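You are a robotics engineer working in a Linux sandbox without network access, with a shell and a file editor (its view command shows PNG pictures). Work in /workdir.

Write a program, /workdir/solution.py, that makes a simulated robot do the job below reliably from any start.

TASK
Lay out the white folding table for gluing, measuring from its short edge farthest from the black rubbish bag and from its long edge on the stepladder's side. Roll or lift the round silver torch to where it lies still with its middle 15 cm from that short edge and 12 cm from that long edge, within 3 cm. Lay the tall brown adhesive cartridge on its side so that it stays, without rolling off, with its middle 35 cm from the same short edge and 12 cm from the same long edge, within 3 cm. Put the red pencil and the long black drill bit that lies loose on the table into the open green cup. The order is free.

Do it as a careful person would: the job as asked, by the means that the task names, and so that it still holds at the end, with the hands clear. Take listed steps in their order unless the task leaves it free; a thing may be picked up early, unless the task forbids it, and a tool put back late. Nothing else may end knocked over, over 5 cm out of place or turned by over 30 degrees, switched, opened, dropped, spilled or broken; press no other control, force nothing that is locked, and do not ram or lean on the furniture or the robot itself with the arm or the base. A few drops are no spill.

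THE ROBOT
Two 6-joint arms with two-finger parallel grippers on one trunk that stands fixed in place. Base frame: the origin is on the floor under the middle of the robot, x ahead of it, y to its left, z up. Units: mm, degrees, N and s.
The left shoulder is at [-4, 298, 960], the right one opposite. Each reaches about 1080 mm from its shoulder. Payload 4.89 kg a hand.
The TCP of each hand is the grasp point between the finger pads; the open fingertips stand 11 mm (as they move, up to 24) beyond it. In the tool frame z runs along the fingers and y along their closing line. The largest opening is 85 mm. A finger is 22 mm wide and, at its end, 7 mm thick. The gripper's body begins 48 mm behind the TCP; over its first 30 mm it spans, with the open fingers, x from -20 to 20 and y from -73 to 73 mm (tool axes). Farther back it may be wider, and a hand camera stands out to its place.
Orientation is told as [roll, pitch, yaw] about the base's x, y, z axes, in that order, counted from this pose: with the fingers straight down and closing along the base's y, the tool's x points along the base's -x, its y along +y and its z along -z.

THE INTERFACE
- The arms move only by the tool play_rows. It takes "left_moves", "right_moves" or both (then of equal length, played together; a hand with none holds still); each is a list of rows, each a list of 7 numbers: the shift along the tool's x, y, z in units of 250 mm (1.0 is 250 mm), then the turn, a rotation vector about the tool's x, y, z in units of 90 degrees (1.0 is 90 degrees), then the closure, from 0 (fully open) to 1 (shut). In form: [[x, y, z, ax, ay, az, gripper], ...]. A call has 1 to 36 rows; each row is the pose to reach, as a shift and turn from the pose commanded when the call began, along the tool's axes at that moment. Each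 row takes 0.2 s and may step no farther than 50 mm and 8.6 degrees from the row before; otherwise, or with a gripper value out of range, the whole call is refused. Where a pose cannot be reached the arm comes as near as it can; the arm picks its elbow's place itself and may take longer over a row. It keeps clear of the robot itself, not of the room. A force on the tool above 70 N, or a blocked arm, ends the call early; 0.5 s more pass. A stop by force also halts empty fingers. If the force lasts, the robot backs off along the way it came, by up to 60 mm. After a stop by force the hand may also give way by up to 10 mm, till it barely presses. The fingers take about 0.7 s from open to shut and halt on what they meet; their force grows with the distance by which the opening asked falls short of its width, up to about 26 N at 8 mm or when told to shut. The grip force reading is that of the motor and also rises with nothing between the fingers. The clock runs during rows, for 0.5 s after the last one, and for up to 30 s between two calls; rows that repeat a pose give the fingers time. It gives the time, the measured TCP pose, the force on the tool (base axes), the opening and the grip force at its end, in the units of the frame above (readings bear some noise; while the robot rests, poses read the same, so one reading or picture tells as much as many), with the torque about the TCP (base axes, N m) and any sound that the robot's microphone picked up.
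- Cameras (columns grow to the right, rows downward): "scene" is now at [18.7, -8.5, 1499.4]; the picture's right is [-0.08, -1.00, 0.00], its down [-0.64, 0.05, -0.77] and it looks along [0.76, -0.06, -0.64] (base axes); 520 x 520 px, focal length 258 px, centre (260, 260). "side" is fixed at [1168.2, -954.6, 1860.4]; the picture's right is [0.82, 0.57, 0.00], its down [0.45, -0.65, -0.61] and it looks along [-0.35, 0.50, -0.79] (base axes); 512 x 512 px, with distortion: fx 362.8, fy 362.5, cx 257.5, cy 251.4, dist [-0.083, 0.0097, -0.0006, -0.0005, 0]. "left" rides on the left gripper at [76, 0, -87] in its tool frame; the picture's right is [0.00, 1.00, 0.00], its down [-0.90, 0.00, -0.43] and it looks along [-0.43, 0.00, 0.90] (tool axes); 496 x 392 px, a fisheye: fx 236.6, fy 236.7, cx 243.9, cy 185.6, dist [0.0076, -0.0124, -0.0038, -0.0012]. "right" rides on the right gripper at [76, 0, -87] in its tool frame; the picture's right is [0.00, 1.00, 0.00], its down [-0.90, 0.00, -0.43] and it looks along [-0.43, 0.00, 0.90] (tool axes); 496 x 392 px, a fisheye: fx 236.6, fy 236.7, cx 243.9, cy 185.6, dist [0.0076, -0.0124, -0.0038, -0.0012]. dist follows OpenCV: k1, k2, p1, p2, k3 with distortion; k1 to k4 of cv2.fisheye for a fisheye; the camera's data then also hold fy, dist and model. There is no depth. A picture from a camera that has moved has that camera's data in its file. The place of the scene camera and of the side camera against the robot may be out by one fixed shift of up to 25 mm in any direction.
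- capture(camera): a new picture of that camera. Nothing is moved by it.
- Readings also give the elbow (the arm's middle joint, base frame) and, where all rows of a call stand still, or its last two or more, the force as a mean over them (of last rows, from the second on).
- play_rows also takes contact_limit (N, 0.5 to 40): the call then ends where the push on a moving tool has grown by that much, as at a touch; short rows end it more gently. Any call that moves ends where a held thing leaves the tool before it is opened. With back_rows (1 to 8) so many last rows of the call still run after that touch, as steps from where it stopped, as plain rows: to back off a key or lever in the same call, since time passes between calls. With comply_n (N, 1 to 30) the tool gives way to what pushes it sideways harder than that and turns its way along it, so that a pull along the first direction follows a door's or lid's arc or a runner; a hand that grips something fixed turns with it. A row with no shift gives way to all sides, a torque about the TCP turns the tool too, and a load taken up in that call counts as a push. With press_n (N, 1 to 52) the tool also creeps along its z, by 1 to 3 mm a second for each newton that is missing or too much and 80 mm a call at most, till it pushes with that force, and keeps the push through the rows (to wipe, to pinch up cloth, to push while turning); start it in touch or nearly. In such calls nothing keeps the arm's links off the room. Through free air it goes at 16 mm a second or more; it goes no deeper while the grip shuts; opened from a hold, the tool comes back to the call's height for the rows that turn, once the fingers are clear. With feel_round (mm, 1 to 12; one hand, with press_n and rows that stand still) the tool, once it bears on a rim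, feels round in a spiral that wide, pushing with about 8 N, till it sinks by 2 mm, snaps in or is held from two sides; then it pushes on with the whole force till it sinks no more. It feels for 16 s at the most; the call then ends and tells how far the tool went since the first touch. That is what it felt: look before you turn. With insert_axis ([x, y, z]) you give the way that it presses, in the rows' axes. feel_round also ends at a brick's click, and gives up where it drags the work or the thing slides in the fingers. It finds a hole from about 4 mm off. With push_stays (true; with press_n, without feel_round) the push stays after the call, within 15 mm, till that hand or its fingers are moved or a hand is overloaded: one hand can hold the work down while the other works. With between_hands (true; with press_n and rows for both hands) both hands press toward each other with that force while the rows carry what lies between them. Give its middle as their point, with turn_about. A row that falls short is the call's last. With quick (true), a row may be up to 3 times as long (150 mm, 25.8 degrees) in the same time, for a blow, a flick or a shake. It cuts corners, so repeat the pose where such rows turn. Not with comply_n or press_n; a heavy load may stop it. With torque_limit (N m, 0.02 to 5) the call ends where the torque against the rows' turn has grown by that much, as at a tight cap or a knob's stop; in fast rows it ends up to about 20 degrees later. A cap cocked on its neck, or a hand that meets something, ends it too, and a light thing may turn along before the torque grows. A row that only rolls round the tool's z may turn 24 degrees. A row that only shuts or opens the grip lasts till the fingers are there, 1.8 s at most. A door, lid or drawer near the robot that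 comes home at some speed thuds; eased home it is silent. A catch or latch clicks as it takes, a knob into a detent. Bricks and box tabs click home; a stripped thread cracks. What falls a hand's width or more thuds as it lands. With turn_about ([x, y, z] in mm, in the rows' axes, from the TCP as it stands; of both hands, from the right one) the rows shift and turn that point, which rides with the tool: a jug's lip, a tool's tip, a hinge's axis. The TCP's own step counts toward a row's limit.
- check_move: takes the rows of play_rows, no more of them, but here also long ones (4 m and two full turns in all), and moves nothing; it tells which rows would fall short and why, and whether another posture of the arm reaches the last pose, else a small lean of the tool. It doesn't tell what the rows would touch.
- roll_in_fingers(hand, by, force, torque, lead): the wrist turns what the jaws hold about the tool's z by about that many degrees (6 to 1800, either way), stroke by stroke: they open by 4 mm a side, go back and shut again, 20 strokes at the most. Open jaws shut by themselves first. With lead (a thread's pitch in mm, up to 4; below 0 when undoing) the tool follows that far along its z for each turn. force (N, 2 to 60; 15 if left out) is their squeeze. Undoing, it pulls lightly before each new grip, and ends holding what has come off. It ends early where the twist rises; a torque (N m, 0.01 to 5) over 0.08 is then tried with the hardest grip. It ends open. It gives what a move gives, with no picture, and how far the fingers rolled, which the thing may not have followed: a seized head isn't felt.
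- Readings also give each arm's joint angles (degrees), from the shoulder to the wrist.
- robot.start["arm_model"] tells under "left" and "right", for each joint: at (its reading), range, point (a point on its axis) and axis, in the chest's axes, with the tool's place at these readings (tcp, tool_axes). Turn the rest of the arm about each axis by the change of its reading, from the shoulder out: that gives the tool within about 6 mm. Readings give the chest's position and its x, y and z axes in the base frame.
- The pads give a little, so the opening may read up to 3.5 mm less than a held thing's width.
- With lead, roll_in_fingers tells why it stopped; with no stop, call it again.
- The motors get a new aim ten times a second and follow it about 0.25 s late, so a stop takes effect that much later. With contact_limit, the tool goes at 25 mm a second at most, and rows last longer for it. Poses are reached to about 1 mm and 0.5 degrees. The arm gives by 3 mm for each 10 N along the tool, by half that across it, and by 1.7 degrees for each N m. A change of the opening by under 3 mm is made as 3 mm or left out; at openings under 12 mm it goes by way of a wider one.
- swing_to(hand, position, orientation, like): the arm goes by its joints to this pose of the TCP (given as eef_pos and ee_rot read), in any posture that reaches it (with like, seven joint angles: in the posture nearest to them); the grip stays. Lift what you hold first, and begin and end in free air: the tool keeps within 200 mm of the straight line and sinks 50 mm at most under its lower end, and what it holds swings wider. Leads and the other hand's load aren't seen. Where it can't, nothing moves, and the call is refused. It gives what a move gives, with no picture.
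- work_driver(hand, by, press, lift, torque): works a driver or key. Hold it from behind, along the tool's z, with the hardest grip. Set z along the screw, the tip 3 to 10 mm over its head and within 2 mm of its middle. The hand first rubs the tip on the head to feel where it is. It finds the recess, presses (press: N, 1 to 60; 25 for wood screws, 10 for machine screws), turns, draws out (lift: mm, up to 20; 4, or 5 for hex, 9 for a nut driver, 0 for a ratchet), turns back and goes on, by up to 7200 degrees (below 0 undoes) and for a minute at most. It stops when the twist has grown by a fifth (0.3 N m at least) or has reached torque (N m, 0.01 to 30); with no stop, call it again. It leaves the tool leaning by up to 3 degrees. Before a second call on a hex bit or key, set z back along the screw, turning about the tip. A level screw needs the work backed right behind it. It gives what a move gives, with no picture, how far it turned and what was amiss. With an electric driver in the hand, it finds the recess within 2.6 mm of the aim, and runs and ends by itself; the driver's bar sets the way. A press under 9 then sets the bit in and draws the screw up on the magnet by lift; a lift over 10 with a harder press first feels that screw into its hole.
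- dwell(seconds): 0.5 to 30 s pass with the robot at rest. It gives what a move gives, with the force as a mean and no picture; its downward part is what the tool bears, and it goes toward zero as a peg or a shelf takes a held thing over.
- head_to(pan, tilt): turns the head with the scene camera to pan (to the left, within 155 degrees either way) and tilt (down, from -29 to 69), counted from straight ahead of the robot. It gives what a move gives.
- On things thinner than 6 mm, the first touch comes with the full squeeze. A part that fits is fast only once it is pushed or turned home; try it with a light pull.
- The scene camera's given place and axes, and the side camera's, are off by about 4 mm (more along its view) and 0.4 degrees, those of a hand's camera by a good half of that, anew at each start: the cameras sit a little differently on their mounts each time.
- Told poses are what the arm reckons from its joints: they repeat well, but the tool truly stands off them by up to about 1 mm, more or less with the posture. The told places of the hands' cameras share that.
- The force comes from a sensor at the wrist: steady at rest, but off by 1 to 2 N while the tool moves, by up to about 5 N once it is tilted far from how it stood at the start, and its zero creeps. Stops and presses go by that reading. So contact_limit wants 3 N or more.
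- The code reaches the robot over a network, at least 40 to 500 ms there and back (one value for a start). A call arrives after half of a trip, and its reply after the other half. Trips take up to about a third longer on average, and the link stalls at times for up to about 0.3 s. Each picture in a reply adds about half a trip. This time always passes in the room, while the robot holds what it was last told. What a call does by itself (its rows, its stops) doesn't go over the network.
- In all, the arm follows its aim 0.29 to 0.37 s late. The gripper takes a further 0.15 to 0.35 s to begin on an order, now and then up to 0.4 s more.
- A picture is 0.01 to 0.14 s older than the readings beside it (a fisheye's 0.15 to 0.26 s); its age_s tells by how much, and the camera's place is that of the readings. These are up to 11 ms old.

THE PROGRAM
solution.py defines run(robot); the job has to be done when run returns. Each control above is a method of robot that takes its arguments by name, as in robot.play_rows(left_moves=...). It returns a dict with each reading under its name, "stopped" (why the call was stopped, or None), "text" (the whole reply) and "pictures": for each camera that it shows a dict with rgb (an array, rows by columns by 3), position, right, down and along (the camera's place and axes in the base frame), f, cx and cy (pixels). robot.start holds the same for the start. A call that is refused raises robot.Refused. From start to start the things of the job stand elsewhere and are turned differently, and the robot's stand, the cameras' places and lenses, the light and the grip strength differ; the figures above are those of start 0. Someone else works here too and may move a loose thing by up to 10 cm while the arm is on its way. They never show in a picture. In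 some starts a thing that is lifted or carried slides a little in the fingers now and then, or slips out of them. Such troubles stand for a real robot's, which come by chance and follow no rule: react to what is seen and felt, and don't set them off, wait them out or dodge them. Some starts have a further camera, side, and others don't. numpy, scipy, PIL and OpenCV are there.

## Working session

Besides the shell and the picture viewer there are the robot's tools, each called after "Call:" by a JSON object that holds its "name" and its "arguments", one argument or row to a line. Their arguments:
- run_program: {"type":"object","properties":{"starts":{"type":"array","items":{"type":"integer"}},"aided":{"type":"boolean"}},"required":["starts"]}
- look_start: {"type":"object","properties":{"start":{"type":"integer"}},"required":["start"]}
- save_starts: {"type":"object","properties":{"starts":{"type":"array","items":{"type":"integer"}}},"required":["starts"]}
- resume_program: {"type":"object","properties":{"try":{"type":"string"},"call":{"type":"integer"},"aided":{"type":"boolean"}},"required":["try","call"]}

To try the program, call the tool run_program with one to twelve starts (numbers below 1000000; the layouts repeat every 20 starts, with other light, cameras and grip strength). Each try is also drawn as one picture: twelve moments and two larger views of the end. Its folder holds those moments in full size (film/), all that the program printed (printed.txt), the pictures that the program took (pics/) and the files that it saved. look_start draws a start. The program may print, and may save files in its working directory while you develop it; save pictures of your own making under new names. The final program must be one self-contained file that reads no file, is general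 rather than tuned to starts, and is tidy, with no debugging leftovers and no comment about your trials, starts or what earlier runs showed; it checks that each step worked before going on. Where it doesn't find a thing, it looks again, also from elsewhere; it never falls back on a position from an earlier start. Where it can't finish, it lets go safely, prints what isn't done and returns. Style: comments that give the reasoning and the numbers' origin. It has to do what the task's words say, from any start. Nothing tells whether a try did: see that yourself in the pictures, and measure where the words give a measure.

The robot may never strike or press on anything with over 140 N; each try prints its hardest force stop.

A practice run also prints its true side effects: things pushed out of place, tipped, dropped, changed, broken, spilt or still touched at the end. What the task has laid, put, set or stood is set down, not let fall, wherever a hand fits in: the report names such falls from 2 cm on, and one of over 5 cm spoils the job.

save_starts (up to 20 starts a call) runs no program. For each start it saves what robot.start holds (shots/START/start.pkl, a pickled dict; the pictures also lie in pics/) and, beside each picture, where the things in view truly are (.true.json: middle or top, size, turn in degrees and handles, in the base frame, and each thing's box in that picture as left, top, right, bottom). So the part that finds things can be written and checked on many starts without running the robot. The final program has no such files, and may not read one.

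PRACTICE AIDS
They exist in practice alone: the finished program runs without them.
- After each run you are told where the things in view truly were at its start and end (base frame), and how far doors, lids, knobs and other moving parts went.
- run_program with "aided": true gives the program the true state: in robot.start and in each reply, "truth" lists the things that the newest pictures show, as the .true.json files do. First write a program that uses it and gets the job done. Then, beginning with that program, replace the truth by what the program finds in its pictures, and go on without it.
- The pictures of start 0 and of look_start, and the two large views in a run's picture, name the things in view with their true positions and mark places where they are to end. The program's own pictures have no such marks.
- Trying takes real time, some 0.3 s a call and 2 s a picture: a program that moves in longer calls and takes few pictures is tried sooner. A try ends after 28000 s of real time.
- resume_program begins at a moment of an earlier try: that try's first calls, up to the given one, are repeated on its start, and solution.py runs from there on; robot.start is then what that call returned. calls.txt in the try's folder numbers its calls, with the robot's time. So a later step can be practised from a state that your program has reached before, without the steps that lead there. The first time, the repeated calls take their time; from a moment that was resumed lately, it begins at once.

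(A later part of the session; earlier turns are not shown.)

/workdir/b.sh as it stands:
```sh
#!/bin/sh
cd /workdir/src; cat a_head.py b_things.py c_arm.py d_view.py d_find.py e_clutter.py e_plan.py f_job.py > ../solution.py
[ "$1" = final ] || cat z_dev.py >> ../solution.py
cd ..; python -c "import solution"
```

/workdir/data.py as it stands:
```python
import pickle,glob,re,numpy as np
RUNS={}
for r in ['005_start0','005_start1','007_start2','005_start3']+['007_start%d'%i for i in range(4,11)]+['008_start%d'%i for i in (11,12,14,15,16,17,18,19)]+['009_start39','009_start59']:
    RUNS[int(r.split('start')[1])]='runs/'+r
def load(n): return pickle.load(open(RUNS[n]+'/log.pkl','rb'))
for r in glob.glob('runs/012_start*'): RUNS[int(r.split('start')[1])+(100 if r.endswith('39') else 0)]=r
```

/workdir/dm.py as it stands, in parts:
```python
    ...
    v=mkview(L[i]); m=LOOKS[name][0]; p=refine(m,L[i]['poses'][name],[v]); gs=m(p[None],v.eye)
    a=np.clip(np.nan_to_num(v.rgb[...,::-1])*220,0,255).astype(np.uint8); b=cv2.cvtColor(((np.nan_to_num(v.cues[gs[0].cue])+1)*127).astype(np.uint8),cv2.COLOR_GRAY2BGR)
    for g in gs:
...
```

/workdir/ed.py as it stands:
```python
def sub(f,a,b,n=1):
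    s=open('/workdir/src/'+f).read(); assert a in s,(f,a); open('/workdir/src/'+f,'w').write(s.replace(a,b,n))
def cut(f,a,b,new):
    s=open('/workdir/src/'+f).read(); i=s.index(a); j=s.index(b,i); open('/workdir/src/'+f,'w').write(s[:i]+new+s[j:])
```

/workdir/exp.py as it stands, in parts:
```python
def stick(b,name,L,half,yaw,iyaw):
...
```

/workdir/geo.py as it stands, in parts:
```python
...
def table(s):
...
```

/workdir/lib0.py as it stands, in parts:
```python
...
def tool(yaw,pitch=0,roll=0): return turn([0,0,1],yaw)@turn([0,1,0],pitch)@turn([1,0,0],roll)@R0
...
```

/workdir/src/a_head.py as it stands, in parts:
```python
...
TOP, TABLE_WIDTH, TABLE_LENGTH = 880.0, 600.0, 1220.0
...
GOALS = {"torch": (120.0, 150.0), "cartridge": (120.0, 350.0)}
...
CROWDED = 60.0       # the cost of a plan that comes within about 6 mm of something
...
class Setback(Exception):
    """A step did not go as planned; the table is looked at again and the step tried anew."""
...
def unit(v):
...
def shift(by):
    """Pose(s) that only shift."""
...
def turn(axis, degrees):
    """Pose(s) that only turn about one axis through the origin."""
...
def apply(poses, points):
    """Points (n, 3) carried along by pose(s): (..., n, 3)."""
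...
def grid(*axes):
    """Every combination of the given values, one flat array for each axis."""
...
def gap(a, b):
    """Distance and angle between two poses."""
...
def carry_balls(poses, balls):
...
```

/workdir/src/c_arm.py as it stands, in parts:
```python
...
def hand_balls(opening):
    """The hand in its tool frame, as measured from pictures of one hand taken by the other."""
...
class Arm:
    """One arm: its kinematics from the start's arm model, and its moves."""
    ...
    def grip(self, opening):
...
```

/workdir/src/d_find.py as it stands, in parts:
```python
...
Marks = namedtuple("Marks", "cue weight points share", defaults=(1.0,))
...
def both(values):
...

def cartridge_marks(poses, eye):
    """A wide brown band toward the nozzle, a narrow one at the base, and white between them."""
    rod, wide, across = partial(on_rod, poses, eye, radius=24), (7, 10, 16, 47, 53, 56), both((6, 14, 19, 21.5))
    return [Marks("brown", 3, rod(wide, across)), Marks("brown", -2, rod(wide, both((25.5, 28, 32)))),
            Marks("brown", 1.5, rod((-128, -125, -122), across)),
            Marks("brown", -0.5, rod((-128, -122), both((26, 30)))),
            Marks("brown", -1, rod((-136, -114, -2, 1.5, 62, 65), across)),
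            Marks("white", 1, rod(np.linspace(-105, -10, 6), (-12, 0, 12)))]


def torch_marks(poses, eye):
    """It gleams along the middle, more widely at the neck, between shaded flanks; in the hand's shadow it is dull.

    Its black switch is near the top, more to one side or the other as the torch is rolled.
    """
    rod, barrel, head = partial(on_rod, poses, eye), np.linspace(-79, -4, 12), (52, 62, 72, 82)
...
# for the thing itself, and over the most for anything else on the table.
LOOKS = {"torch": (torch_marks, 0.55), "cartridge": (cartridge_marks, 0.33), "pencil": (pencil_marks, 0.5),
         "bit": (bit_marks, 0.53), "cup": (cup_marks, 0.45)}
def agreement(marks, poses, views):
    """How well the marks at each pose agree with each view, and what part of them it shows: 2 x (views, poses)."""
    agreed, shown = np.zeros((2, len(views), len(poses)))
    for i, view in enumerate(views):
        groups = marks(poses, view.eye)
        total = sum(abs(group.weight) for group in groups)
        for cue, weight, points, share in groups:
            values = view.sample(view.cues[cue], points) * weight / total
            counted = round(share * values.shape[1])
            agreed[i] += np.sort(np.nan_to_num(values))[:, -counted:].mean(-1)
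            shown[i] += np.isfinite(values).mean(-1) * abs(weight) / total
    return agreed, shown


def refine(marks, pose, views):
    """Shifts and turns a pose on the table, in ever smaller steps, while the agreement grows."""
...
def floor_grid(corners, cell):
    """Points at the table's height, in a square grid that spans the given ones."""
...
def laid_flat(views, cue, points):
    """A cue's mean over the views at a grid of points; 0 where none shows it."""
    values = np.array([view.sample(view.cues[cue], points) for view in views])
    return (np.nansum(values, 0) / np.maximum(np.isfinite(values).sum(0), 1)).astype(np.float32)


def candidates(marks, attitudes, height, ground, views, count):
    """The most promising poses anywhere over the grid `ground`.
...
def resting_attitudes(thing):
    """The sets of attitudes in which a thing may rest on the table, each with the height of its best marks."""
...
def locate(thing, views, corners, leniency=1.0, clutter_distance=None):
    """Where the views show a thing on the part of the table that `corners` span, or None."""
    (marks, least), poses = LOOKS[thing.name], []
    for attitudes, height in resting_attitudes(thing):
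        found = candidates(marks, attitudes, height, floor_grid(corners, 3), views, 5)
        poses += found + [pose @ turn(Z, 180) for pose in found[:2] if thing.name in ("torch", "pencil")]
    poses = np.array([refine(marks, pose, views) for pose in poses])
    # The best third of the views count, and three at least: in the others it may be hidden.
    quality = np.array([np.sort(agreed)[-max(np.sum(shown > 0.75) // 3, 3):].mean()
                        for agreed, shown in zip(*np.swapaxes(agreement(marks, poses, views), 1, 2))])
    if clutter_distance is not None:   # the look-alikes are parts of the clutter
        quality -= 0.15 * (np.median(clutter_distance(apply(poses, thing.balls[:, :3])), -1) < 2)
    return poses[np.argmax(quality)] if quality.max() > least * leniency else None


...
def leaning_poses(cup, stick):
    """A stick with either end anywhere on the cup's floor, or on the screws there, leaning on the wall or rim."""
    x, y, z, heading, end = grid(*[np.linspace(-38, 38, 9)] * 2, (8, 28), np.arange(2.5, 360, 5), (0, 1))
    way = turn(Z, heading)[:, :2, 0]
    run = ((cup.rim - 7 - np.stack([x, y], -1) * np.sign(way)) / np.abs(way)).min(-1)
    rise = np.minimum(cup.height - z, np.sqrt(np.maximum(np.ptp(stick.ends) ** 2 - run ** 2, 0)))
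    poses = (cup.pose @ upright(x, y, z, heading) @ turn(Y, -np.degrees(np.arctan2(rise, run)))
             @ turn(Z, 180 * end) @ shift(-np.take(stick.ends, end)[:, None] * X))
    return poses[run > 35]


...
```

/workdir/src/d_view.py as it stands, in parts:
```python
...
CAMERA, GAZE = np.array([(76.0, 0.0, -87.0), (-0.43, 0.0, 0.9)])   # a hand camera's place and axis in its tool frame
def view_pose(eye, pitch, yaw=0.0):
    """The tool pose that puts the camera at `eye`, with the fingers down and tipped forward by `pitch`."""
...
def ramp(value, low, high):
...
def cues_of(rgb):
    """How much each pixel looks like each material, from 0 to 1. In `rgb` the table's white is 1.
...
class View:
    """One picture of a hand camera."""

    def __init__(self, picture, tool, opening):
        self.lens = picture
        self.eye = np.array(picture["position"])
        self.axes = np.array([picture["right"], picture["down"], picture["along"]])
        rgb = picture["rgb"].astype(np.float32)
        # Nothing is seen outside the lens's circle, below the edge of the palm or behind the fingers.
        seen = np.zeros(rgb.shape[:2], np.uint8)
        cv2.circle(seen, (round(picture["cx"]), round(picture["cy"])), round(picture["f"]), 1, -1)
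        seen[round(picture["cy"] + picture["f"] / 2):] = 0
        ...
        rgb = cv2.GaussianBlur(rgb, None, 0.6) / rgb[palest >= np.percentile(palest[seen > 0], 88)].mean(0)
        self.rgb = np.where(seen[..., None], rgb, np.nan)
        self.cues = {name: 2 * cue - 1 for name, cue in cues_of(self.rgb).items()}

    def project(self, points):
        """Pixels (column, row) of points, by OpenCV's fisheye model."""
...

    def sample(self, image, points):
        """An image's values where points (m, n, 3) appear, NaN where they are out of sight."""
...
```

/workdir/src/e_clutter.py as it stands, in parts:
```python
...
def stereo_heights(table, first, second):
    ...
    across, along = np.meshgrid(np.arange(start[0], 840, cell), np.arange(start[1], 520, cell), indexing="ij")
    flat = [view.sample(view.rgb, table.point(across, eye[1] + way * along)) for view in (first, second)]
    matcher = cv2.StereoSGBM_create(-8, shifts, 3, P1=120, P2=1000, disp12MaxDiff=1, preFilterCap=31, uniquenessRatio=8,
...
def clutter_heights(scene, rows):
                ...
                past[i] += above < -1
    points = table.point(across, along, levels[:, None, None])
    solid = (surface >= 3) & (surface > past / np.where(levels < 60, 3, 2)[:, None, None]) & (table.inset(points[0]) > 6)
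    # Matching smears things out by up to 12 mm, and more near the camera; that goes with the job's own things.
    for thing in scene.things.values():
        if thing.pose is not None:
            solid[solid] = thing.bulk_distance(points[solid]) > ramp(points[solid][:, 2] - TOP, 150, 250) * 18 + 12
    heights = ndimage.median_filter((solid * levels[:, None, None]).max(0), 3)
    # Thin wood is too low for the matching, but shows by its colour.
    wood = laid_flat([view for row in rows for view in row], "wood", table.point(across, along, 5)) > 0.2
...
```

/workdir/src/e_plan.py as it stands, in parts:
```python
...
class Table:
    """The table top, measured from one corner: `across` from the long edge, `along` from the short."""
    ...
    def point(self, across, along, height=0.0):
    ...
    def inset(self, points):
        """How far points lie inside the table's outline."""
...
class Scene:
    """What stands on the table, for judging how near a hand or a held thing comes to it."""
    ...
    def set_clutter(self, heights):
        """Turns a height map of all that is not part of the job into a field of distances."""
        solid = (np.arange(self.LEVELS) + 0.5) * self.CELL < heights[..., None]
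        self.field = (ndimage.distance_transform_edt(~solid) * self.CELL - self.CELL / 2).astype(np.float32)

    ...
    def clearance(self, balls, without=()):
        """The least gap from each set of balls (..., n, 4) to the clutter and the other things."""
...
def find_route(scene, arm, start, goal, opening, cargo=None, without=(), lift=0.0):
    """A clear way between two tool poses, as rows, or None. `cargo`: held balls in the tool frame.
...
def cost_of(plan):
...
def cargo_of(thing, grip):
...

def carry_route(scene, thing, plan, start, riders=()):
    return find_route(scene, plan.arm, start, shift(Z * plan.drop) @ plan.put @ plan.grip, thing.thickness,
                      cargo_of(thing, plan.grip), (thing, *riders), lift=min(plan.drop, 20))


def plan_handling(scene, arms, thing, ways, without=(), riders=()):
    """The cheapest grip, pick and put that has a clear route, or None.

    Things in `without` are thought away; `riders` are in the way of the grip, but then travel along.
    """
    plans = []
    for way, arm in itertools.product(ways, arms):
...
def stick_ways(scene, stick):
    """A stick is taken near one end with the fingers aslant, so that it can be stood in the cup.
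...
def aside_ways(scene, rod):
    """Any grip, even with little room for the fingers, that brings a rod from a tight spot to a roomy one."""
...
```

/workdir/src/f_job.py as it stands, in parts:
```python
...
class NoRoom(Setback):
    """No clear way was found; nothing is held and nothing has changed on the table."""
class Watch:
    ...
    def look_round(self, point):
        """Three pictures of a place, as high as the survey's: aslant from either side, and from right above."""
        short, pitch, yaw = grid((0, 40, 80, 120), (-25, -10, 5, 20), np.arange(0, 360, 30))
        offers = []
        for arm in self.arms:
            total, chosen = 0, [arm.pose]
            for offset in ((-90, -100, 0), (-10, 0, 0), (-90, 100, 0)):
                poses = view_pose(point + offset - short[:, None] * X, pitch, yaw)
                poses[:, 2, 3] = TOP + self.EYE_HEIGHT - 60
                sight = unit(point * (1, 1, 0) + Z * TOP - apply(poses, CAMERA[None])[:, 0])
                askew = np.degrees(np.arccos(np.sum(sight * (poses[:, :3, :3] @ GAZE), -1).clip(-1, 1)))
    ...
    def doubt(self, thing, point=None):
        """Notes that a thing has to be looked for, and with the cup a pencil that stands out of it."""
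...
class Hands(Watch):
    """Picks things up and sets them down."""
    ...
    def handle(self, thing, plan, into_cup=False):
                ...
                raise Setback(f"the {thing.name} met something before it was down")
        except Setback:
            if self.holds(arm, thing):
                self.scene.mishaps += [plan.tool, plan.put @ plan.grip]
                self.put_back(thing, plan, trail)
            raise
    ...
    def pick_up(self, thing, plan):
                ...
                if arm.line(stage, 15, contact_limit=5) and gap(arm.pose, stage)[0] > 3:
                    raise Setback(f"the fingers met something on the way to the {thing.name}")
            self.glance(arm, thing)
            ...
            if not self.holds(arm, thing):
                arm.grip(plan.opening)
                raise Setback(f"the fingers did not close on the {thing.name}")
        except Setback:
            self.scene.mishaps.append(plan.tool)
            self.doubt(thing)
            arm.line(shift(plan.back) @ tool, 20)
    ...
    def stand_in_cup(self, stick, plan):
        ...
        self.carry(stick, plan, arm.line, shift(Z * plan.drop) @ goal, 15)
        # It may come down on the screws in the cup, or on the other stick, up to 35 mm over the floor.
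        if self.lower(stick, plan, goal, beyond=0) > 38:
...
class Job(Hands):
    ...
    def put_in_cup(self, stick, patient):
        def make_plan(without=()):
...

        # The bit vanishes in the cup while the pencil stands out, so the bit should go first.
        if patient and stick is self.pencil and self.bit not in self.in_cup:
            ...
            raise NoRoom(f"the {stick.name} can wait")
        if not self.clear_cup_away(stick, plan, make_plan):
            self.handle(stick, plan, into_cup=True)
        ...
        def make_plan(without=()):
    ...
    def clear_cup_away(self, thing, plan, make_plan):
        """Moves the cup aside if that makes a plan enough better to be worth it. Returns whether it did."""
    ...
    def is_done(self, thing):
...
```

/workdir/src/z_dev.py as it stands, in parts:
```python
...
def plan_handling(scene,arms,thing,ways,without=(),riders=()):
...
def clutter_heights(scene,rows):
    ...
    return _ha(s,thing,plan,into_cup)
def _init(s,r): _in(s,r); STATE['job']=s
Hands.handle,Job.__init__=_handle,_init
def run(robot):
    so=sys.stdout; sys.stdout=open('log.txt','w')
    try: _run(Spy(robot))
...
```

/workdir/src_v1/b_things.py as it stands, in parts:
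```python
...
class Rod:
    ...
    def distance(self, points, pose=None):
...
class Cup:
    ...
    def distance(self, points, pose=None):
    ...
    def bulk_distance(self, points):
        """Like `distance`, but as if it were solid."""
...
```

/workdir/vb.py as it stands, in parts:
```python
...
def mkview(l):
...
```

View /workdir/v/a1.png

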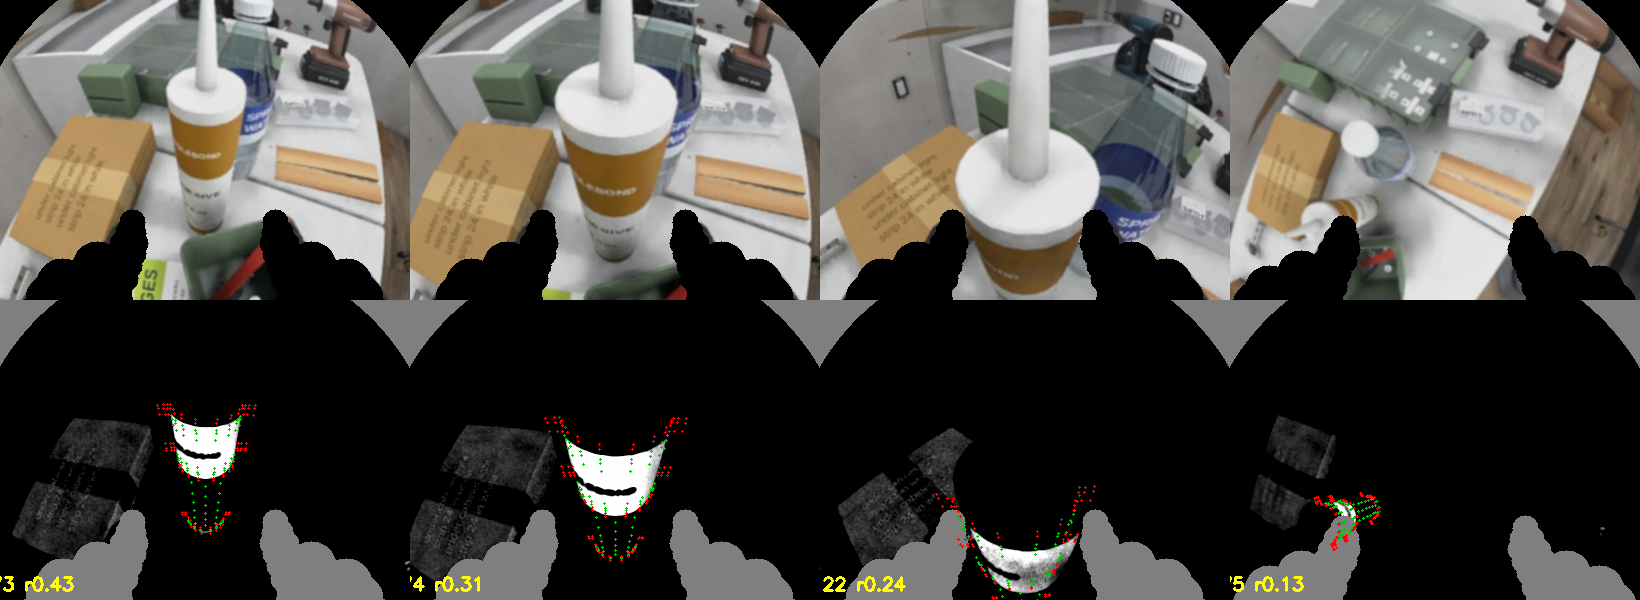

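View /workdir/v/a2.png

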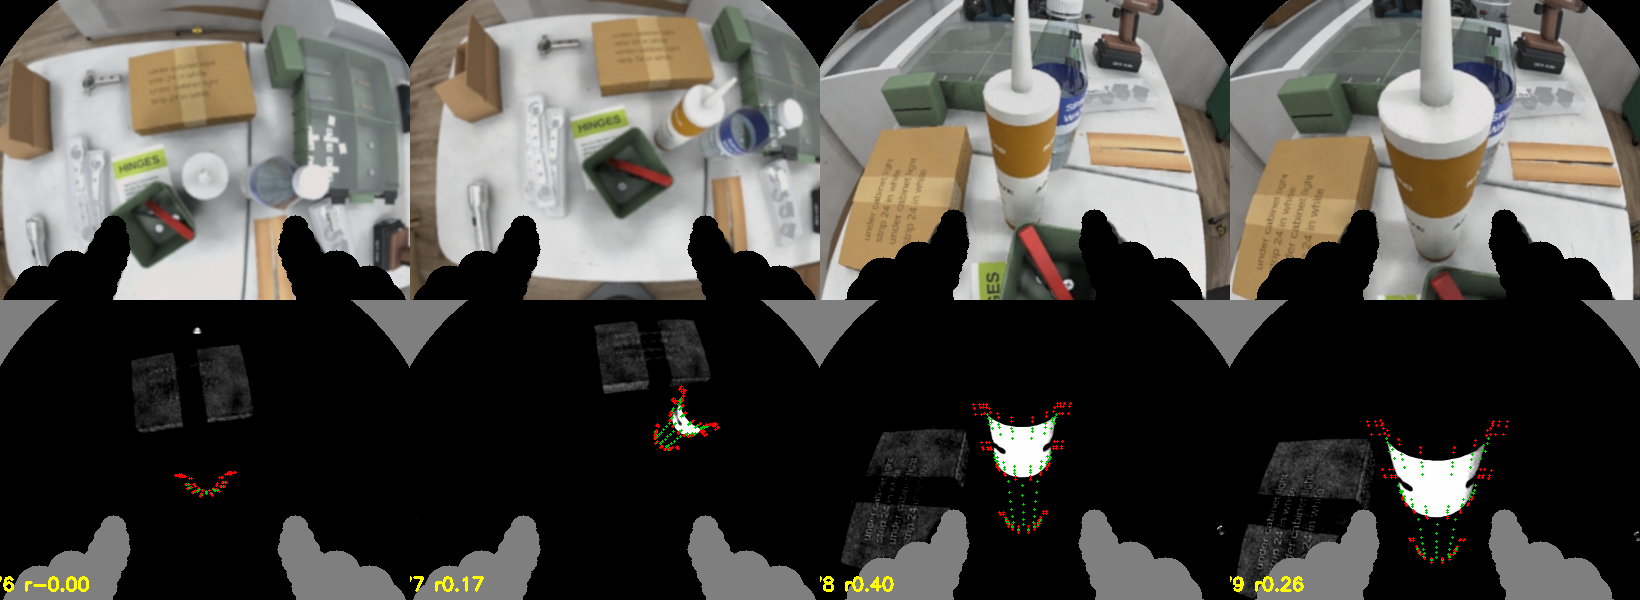

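```bash
cd /workdir && cat > mem.py <<'E'
from vb import *
import pickle,resource
def rss(t,t0=[time.process_time()]):
    print(t,'peak %d MB'%(resource.getrusage(0).ru_maxrss/1024),'%.1fs'%(time.process_time()-t0[0])); t0[0]=time.process_time()
rss('import')
run=sys.argv[1]; L=pickle.load(open(run+'/log.pkl','rb')); S=pickle.load(open(run+'/state.pkl','rb')); rss('log')
sw=[]
for l in L:
    if l['tag']=='sweep': sw.append(l)
    elif sw: break
V=[mkview(l) for l in sw]; rss('views')
rows=[[V[0]]]
for a,b in zip(V,V[1:]):
    if np.linalg.norm(a.eye-b.eye)>80: rows.append([])
    rows[-1].append(b)
sc=Scene(); rss('scene'); t=Table.__new__(Table); t.corner,t.axes=S['table']; t.corners=t.point(*grid((-40,640),(-40,1260))); sc.table=t
for th in sc.things.values(): th.pose=locate(th,V,t.corners); rss(th.name); print(gap(th.pose,S['poses'][th.name]))
H=clutter_heights(sc,rows); rss('clutter'); print((np.abs(H-S['H'])>8).sum(),(H>0).sum()); sc.set_clutter(H); rss('field')
E
python mem.py runs/015_start27
```

```text
import peak 82 MB 0.0s
log peak 167 MB 0.0s
views peak 548 MB 1.9s
scene peak 789 MB 0.6s
torch peak 789 MB 5.9s
(np.float64(0.0), np.float64(0.0))
cartridge peak 789 MB 8.3s
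(np.float64(0.0), np.float64(0.0))
pencil peak 789 MB 5.5s
(np.float64(0.0), np.float64(0.0))
bit peak 789 MB 2.4s
(np.float64(0.0), np.float64(0.0))
cup peak 789 MB 3.4s
(np.float64(0.04193731709909669), np.float64(4.7708320221952736e-15))
clutter peak 789 MB 19.8s
856 16645
field peak 867 MB 0.4s
```

```bash
cd /workdir && cp -r src src_v2 && python - <<'E'
from ed import *
# --- memory
sub('d_view.py','''        self.rgb = np.where(seen[..., None], rgb, np.nan)
        self.cues = {name: 2 * cue - 1 for name, cue in cues_of(self.rgb).items()}
''','''        # Many views are kept at once, so they are stored as bytes, with room for colours brighter than the table.
        layers = {**cues_of(np.where(seen[..., None], rgb, np.nan)), "colour": rgb}
        self.layers = {name: np.uint8(np.clip(np.nan_to_num(layer) * self.ONE + 0.5, 0, 255)) for name, layer in layers.items()}
        self.seen = 255 * seen
''')
sub('d_view.py','''    """One picture of a hand camera."""
''','''    """One picture of a hand camera."""
    ONE = 220
''')
cut('d_view.py','    def sample(self, image, points):','\n\n\n','''    def sample(self, layer, points):
        """A cue, or the colour, where points (m, n, 3) appear; NaN where they are out of sight."""
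        pixels = self.project(points)
        values = cv2.remap(self.layers[layer], pixels, None, cv2.INTER_LINEAR) / np.float32(self.ONE)
        values[cv2.remap(self.seen, pixels, None, cv2.INTER_LINEAR) < 255] = np.nan
        return values''')
sub('d_find.py','values = view.sample(view.cues[cue], points) * weight / total','values = (2 * view.sample(cue, points) - 1) * weight / total')
sub('d_find.py','''    """A cue's mean over the views at a grid of points; 0 where none shows it."""
    values = np.array([view.sample(view.cues[cue], points) for view in views])
    return (np.nansum(values, 0) / np.maximum(np.isfinite(values).sum(0), 1)).astype(np.float32)
''','''    """A cue's mean over the views at a grid of points, from -1 to 1; 0 where none shows it."""
    total, count = np.zeros((2, *points.shape[:2]), np.float32)
    for view in views:
        values = 2 * view.sample(cue, points) - 1
        total += np.nan_to_num(values)
        count += np.isfinite(values)
    return total / np.maximum(count, 1)
''')
sub('e_clutter.py','view.sample(view.rgb, table.point','view.sample("colour", table.point')
sub('e_clutter.py','''    points = table.point(across, along, levels[:, None, None])
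    solid = (surface >= 3) & (surface > past / np.where(levels < 60, 3, 2)[:, None, None]) & (table.inset(points[0]) > 6)
    # Matching smears things out by up to 12 mm, and more near the camera; that goes with the job's own things.
    for thing in scene.things.values():
        if thing.pose is not None:
            solid[solid] = thing.bulk_distance(points[solid]) > ramp(points[solid][:, 2] - TOP, 150, 250) * 18 + 12
    heights = ndimage.median_filter((solid * levels[:, None, None]).max(0), 3)
''','''    heights, on_table = np.zeros(across.shape, int), table.inset(table.point(across, along)) > 6
    for i, level in enumerate(levels):
        solid = on_table & (surface[i] >= 3) & (surface[i] > past[i] / (3 if level < 60 else 2))
        # Matching smears things out by up to 12 mm, and more near the camera; that goes with the job's own things.
        for thing in scene.things.values():
            if thing.pose is not None:
                solid[solid] = thing.bulk_distance(table.point(across[solid], along[solid], level)) > 12 + 18 * ramp(level, 150, 250)
        heights[solid] = level
    heights = ndimage.median_filter(heights, 3)
''')
cut('e_plan.py','        solid = (np.arange(self.LEVELS)','\n\n','''        levels = np.arange(self.LEVELS, dtype=np.float32)
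        # In cells: the way across to the nearest thing that reaches each level, then the shortest of these ways down.
        across = np.stack([cv2.distanceTransform(np.uint8(heights <= (level + 0.5) * self.CELL), cv2.DIST_L2, 0)
                           for level in levels]).clip(0, 1000) ** 2
        squared = np.stack([(across + (level - levels[:, None, None]) ** 2).min(0) for level in levels], -1)
        self.field = (np.sqrt(squared) - 0.5) * self.CELL''')
# --- standing cartridge
cut('d_find.py','def cartridge_marks','\n\n\n','''def cartridge_marks(poses, eye):
    """A wide brown band toward the nozzle, a narrow one at the base, and white between them.

    Where it stands the narrow band is seen too steeply, and lies in the shade.
    """
    rod, wide, across = partial(on_rod, poses, eye, radius=24), (7, 10, 16, 47, 53, 56), both((6, 14, 19, 21.5))
    if poses[0, 2, 0] > 0.9:
        return [Marks("brown", 4, rod(wide, both((4, 11, 17, 20)))), Marks("brown", -2, rod(wide, both((26, 29, 33)))),
                Marks("brown", -1, rod((-4, 0, 63, 66), across)),
                Marks("white", 1, rod((-40, -25, -10, 65, 72), (-12, 0, 12)), share=0.6)]
    return [Marks("brown", 3, rod(wide, across)), Marks("brown", -2, rod(wide, both((25.5, 28, 32)))),
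            Marks("brown", 1.5, rod((-128, -125, -122), across)),
            Marks("brown", -0.5, rod((-128, -122), both((26, 30)))),
            Marks("brown", -1, rod((-136, -114, -2, 1.5, 62, 65), across)),
            Marks("white", 1, rod(np.linspace(-105, -10, 6), (-12, 0, 12)))]''')
cut('d_find.py','    (marks, least), poses = LOOKS[thing.name], []','    if clutter_distance is not None','''    (marks, least), poses, quality = LOOKS[thing.name], [], []
    for attitudes, height in resting_attitudes(thing):
        found = candidates(marks, attitudes, height, floor_grid(corners, 3), views, 5)
        poses += found + [pose @ turn(Z, 180) for pose in found[:2] if thing.name in ("torch", "pencil")]
    poses = np.array([refine(marks, pose, views) for pose in poses])
    for pose in poses:
        # The best third of the views count, and three at least: in the others it may be hidden.
        agreed, shown = agreement(marks, pose[None], views)[..., 0:1] if False else np.array(agreement(marks, pose[None], views))[..., 0]
        quality.append(np.sort(agreed)[-max(np.sum(shown > 0.75) // 3, 3):].mean())
    quality = np.array(quality)
''')
sub('d_find.py','agreed, shown = agreement(marks, pose[None], views)[..., 0:1] if False else np.array(agreement(marks, pose[None], views))[..., 0]','agreed, shown = np.squeeze(agreement(marks, pose[None], views), -1)')
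sub('f_job.py','''        """Three pictures of a place, as high as the survey's: aslant from either side, and from right above."""
''','''        """Three pictures of a place, as high as the survey's: aslant from either side, and from right above.

        A high place is looked at from farther off, since a standing thing is known by its side.
        """
''')
sub('f_job.py','poses = view_pose(point + offset - short[:, None] * X, pitch, yaw)','poses = view_pose(point + offset - (short[:, None] + point[2] - TOP) * X, pitch, yaw)')
sub('f_job.py','sight = unit(point * (1, 1, 0) + Z * TOP - apply(poses, CAMERA[None])[:, 0])','sight = unit(point - apply(poses, CAMERA[None])[:, 0])')
E
sed -i "s/v\.rgb\[...,::-1\])\*220/v.layers['colour'][...,::-1]*(v.seen[...,None]>0))/; s/((np.nan_to_num(v.cues\[gs\[0\].cue\])+1)\*127).astype(np.uint8)/v.layers[gs[0].cue]/" dm.py; grep -n "v.layers" dm.py | cut -c1-200; python mem.py runs/015_start27; cat gt.py qt.py
```

```text
7:    a=np.clip(np.nan_to_num(v.layers['colour'][...,::-1]*(v.seen[...,None]>0)),0,255).astype(np.uint8); b=cv2.cvtColor(v.layers[gs[0].cue],cv2.COLOR_GRAY2BGR)
import peak 82 MB 0.0s
log peak 167 MB 0.1s
views peak 297 MB 2.0s
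scene peak 374 MB 0.4s
torch peak 386 MB 6.3s
(np.float64(0.0), np.float64(0.0))
cartridge peak 386 MB 7.4s
(np.float64(0.5), np.float64(0.0))
pencil peak 386 MB 6.0s
(np.float64(0.0), np.float64(0.0))
bit peak 386 MB 2.4s
(np.float64(0.0), np.float64(0.0))
cup peak 386 MB 3.1s
(np.float64(0.0), np.float64(0.0))
clutter peak 386 MB 19.8s
1484 16467
field peak 401 MB 0.2s
# glance test: true ratio and ratio when the thing is believed 40-70 mm away
from vb import *
import pickle,glob
def stats(name,runs):
  for run in runs:
    L=pickle.load(open(run+'/log.pkl','rb')); out=[]; T={}
    for i,l in enumerate(L):
        for t in l['truth'] or []:
            if t['name'] in NAMES: T[NAMES[t['name']]]=t
        if l['tag']=='glance '+name:
            v=mkview(l); th=make_things()[name]; m=LOOKS[name][0]; tp=true_pose(T[name],name)
            if name!='cup' and tp[2,0]<.9: tp[2,3]=TOP+th.rest
            p=refine(m,tp,[v]); a,s=agreement(m,np.stack([tp,p]),[v]); r=a[0,1]/s[0].max()
            f=[]
            for d in ((60,0),(-60,0),(0,45),(0,-45)):
                w=tp.copy(); w[:3,3]+=(upright(0,0,0,yaw_of(tp))@np.r_[d,0,0])[:3]; q=refine(m,w,[v]); a2,s2=agreement(m,np.stack([w,q]),[v])
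                if s2[0,0]>1/3 and gap(w,q)[0]<16: f.append(a2[0,1]/s2[0].max())
            out.append('%.2f/%.2f s%.1f e%.0f'%(r,max(f+[0]),s[0,0],gap(p,tp)[0]))
    print(run[5:],' | '.join(out))
stats(sys.argv[1],sys.argv[2:])
from vb import *
import pickle,glob
for run in sys.argv[1:]:
    L=pickle.load(open(run+'/log.pkl','rb')); idx=[]
    for i,l in enumerate(L):
        if l['tag'].startswith(('row','sweep','<listcomp>')): idx.append(i)
        elif idx: break
    V=[mkview(L[i]) for i in idx]; T=truths(L,idx[-1]); out=[]
    tx,ty=geo.table(int(run.split('start')[1])%20); corners=[(tx-340,ty-650,0),(tx+340,ty+650,0)]
    for name,th in make_things().items():
        m=LOOKS[name][0]; P=[]
        for att,h in resting_attitudes(th):
            f=candidates(m,att,h,floor_grid(corners,3),V,6); P+=f+[p@turn(Z,180) for p in f[:2] if name in('torch','pencil')]
        P=np.array([refine(m,p,V) for p in P]); a,s=agreement(m,P,V); a=-np.sort(-a,0)
        n=np.maximum((s>.75).sum(0)//3,3); q3=a[:3].mean(0); qt=np.array([a[:k,j].mean() for j,k in enumerate(n)])
        d=np.linalg.norm(P[:,:2,3]-T[name]['centre'][:2],axis=1); ok=d<12; bad=d>60
        out.append('%s %.2f/%.2f %.2f/%.2f'%(name[:3],q3[ok].max(),q3[bad].max(),qt[ok].max(),qt[bad].max()))
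    print(run[5:],' | '.join(out),flush=True)
```

```bash
cd /workdir && R="runs/013_start0 runs/013_start10 runs/014_start14 runs/014_start19 runs/015_start21 runs/015_start23 runs/015_start27 runs/015_start31"; python gt.py cartridge $R; sed -i 's/P=np.array(\[refine(m,p,V) for p in P\]); a,s=agreement(m,P,V);/P=np.array([refine(m,p,V) for p in P]); a,s=np.concatenate([agreement(m,p[None],V) for p in P],-1);/; s/for name,th in make_things().items():/for name,th in [x for x in make_things().items() if x[0] in os.environ.get("N",x[0])]:/; s/import pickle,glob/import pickle,glob,os/' qt.py; N=cartridge python qt.py $R
```

```text
013_start0 1.00/0.17 s1.0 e4 | 1.02/0.44 s0.6 e9 | 0.88/0.00 s0.1 e28
013_start10 0.99/0.20 s1.0 e2 | 1.02/0.30 s0.6 e3 | 0.61/0.00 s0.1 e24
014_start14 1.00/0.36 s1.0 e2 | 1.02/0.32 s0.5 e2 | 0.78/0.00 s0.1 e28
014_start19 1.00/0.00 s1.0 e6 | 1.00/0.15 s1.0 e5 | 0.80/0.27 s0.9 e5
015_start21 0.99/0.20 s1.0 e2 | 1.02/0.32 s0.6 e8 | 0.64/0.00 s0.1 e31
015_start23 0.92/0.26 s1.0 e2 | 0.77/0.02 s1.0 e3 | 1.00/0.00 s1.0 e5 | 1.00/0.12 s1.0 e2 | 1.00/0.40 s0.6 e7
015_start27 0.96/0.26 s1.0 e2 | 0.85/0.16 s1.0 e2 | 0.94/0.23 s1.0 e2 | 0.92/0.00 s1.0 e2 | 0.44/0.24 s0.9 e1 | 0.98/0.52 s0.7 e1 | 0.99/0.78 s0.5 e0 | 0.88/0.27 s0.4 e0
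015_start31 1.00/0.23 s1.0 e4 | 1.00/0.24 s1.0 e4 | 0.83/0.14 s0.9 e3
013_start0 car 0.94/0.10 0.93/0.09
013_start10 car 0.93/0.10 0.89/0.10
014_start14 car 0.93/0.11 0.88/0.10
014_start19 car 0.83/0.08 0.79/0.08
015_start21 car 0.94/0.11 0.93/0.11
015_start23 car 0.92/0.09 0.89/0.09
015_start27 car 0.92/0.09 0.89/0.09
015_start31 car 0.88/0.10 0.86/0.10
```

```bash
cd /workdir && python - <<'E'
from ed import *
sub('d_find.py','(cartridge_marks, 0.33)','(cartridge_marks, 0.42)')
sub('d_find.py','or on the screws there','or on the fittings there')
sub('f_job.py','on the screws in the cup','on the fittings in the cup')
cut('e_plan.py','def carry_route','\n\n\n','''def carry_route(scene, thing, plan, start, riders=()):
    """The rows that bring a gripped thing to above its place, or None."""
    cargo, without = cargo_of(thing, plan.grip), (thing, *riders)
    # What lies under the flank of another thing is first drawn out sideways, where there is most room.
    draws = np.r_[[0 * Z], 15 * turn(Z, np.arange(0, 360, 45))[:, :3, 0] + 2 * Z]
    lifts = shift(draws[:, None] + Z * np.arange(0, 40, 8)[:, None]) @ start
    room = scene.clearance(carry_balls(lifts, np.r_[cargo, hand_balls(thing.thickness)]), without)
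    draw = np.argmax(room.min(1)) if room[0].min() < min(room[0, 0] - 1.5, 6) else 0
    route = find_route(scene, plan.arm, lifts[draw, 0], shift(Z * plan.drop) @ plan.put @ plan.grip,
                       thing.thickness, cargo, without, lift=min(plan.drop, 20))
    return np.r_[lifts[draw, (0, 0)], route] if draw and route is not None else route''')
cut('f_job.py','''        # The bit vanishes in the cup''','''        if not self.clear_cup_away(stick''','''        # The bit vanishes in the cup while the pencil stands out, so the bit goes first,
        # unless the pencil lies where the cartridge may come to lie against it.
        if patient and stick is self.pencil and self.bit not in self.in_cup:
            if stick.distance(self.scene.table.point(*GOALS["cartridge"])) > self.cartridge.ends[1] + 50:
                raise NoRoom("the pencil can wait")
        plan = make_plan()
        if patient and cost_of(plan) > CROWDED:
            to_go = [rod for rod in (self.torch, self.cartridge, self.pencil, self.bit) if not self.is_done(rod)]
            if cost_of(make_plan(to_go)) < cost_of(plan) - CROWDED / 3:
                raise NoRoom(f"the {stick.name} will have more room later")
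''')
sub('f_job.py','''                    raise Setback(f"the fingers met something on the way''','''                    self.scene.mishaps.append(plan.tool)
                    raise Setback(f"the fingers met something on the way''')
sub('f_job.py','''                arm.grip(plan.opening)
                raise Setback(f"the fingers did not close''','''                arm.grip(plan.opening)
                self.scene.mishaps.append(plan.tool)
                raise Setback(f"the fingers did not close''')
sub('f_job.py','''        except Setback:
            self.scene.mishaps.append(plan.tool)
            self.doubt(thing)
''','''        except Setback:
            self.doubt(thing)
''')
sub('z_dev.py','def _init(s,r)','''_ca=Hands.carry
def _carry(s,thing,plan,*a,**k):
    try: return _ca(s,thing,plan,*a,**k)
    finally:
        t=TRUTH.get(thing.name)
        if t:
            p=plan.arm.pose@np.linalg.inv(plan.grip); d=(np.array(t['centre'])-p[:3,3]-(55*p[:3,2] if thing.name=='cup' else 0))@p[:3,:3]
            if np.linalg.norm(d)>7: print('  inhand',thing.name,d.round(),'o',plan.arm.opening,'tilt',t['tilt'],'vs %.0f'%np.degrees(np.arccos(p[2,0] if thing.name=='cartridge' else p[2,2])))
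Hands.carry=_carry
def _init(s,r)''')
sub('z_dev.py',"sys.stdout=open('log.txt','w')","sys.stdout=open('log.txt','w',buffering=1)")
E
./b.sh; cat > pt.py <<'E'
# offline plan test from a run's state: pt.py run
from vb import *
import pickle
def load(run,idx=-1):
    S=pickle.load(open(run+'/state.pkl','rb')); L=pickle.load(open(run+'/log.pkl','rb'))
    sc=Scene(); t=Table.__new__(Table); t.corner,t.axes=S['table']; t.corners=t.point(*grid((-40,640),(-40,1260))); sc.table=t; sc.set_clutter(S['H'])
    for k,p in L[idx]['poses'].items(): sc.things[k].pose=p
    class R: start=pickle.load(open('shots/%d/start.pkl'%(int(run.split('start')[1])%20),'rb'))
    return sc,[Arm(R,'left'),Arm(R,'right')],L
if __name__=='__main__':
    sc,arms,L=load(sys.argv[1]); p=sc.things['pencil']
    for w in (stick_ways(sc,p),aside_ways(sc,p)):
        t=time.time(); pl=plan_handling(sc,arms,p,w); print(pl and (pl.cost,pl.grip[:3,3],carry_route(sc,p,pl,pl.tool)[:4,:3,3]-pl.tool[:3,3]),time.time()-t)
E
python pt.py runs/015_start21
```

```text
(np.float64(10.173974507559823), array([64.70927221,  0.        , 23.0565625 ]), array([[-10.60660172, -10.60660172,   2.        ],
       [-10.60660172, -10.60660172,   2.        ],
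       [-10.60660172, -10.60660172,  23.05801606],
       [-10.60660172, -10.60660172,  44.11603211]])) 4.329368591308594
(np.float64(25.660467132856766), array([47.64569351,  0.        , 23.3274936 ]), array([[-10.60660172, -10.60660172,   2.        ],
       [-10.60660172, -10.60660172,   2.        ],
       [-10.60660172, -10.60660172,  22.00170838],
       [-10.60660172, -10.60660172,  22.00170838]])) 4.531672239303589
```

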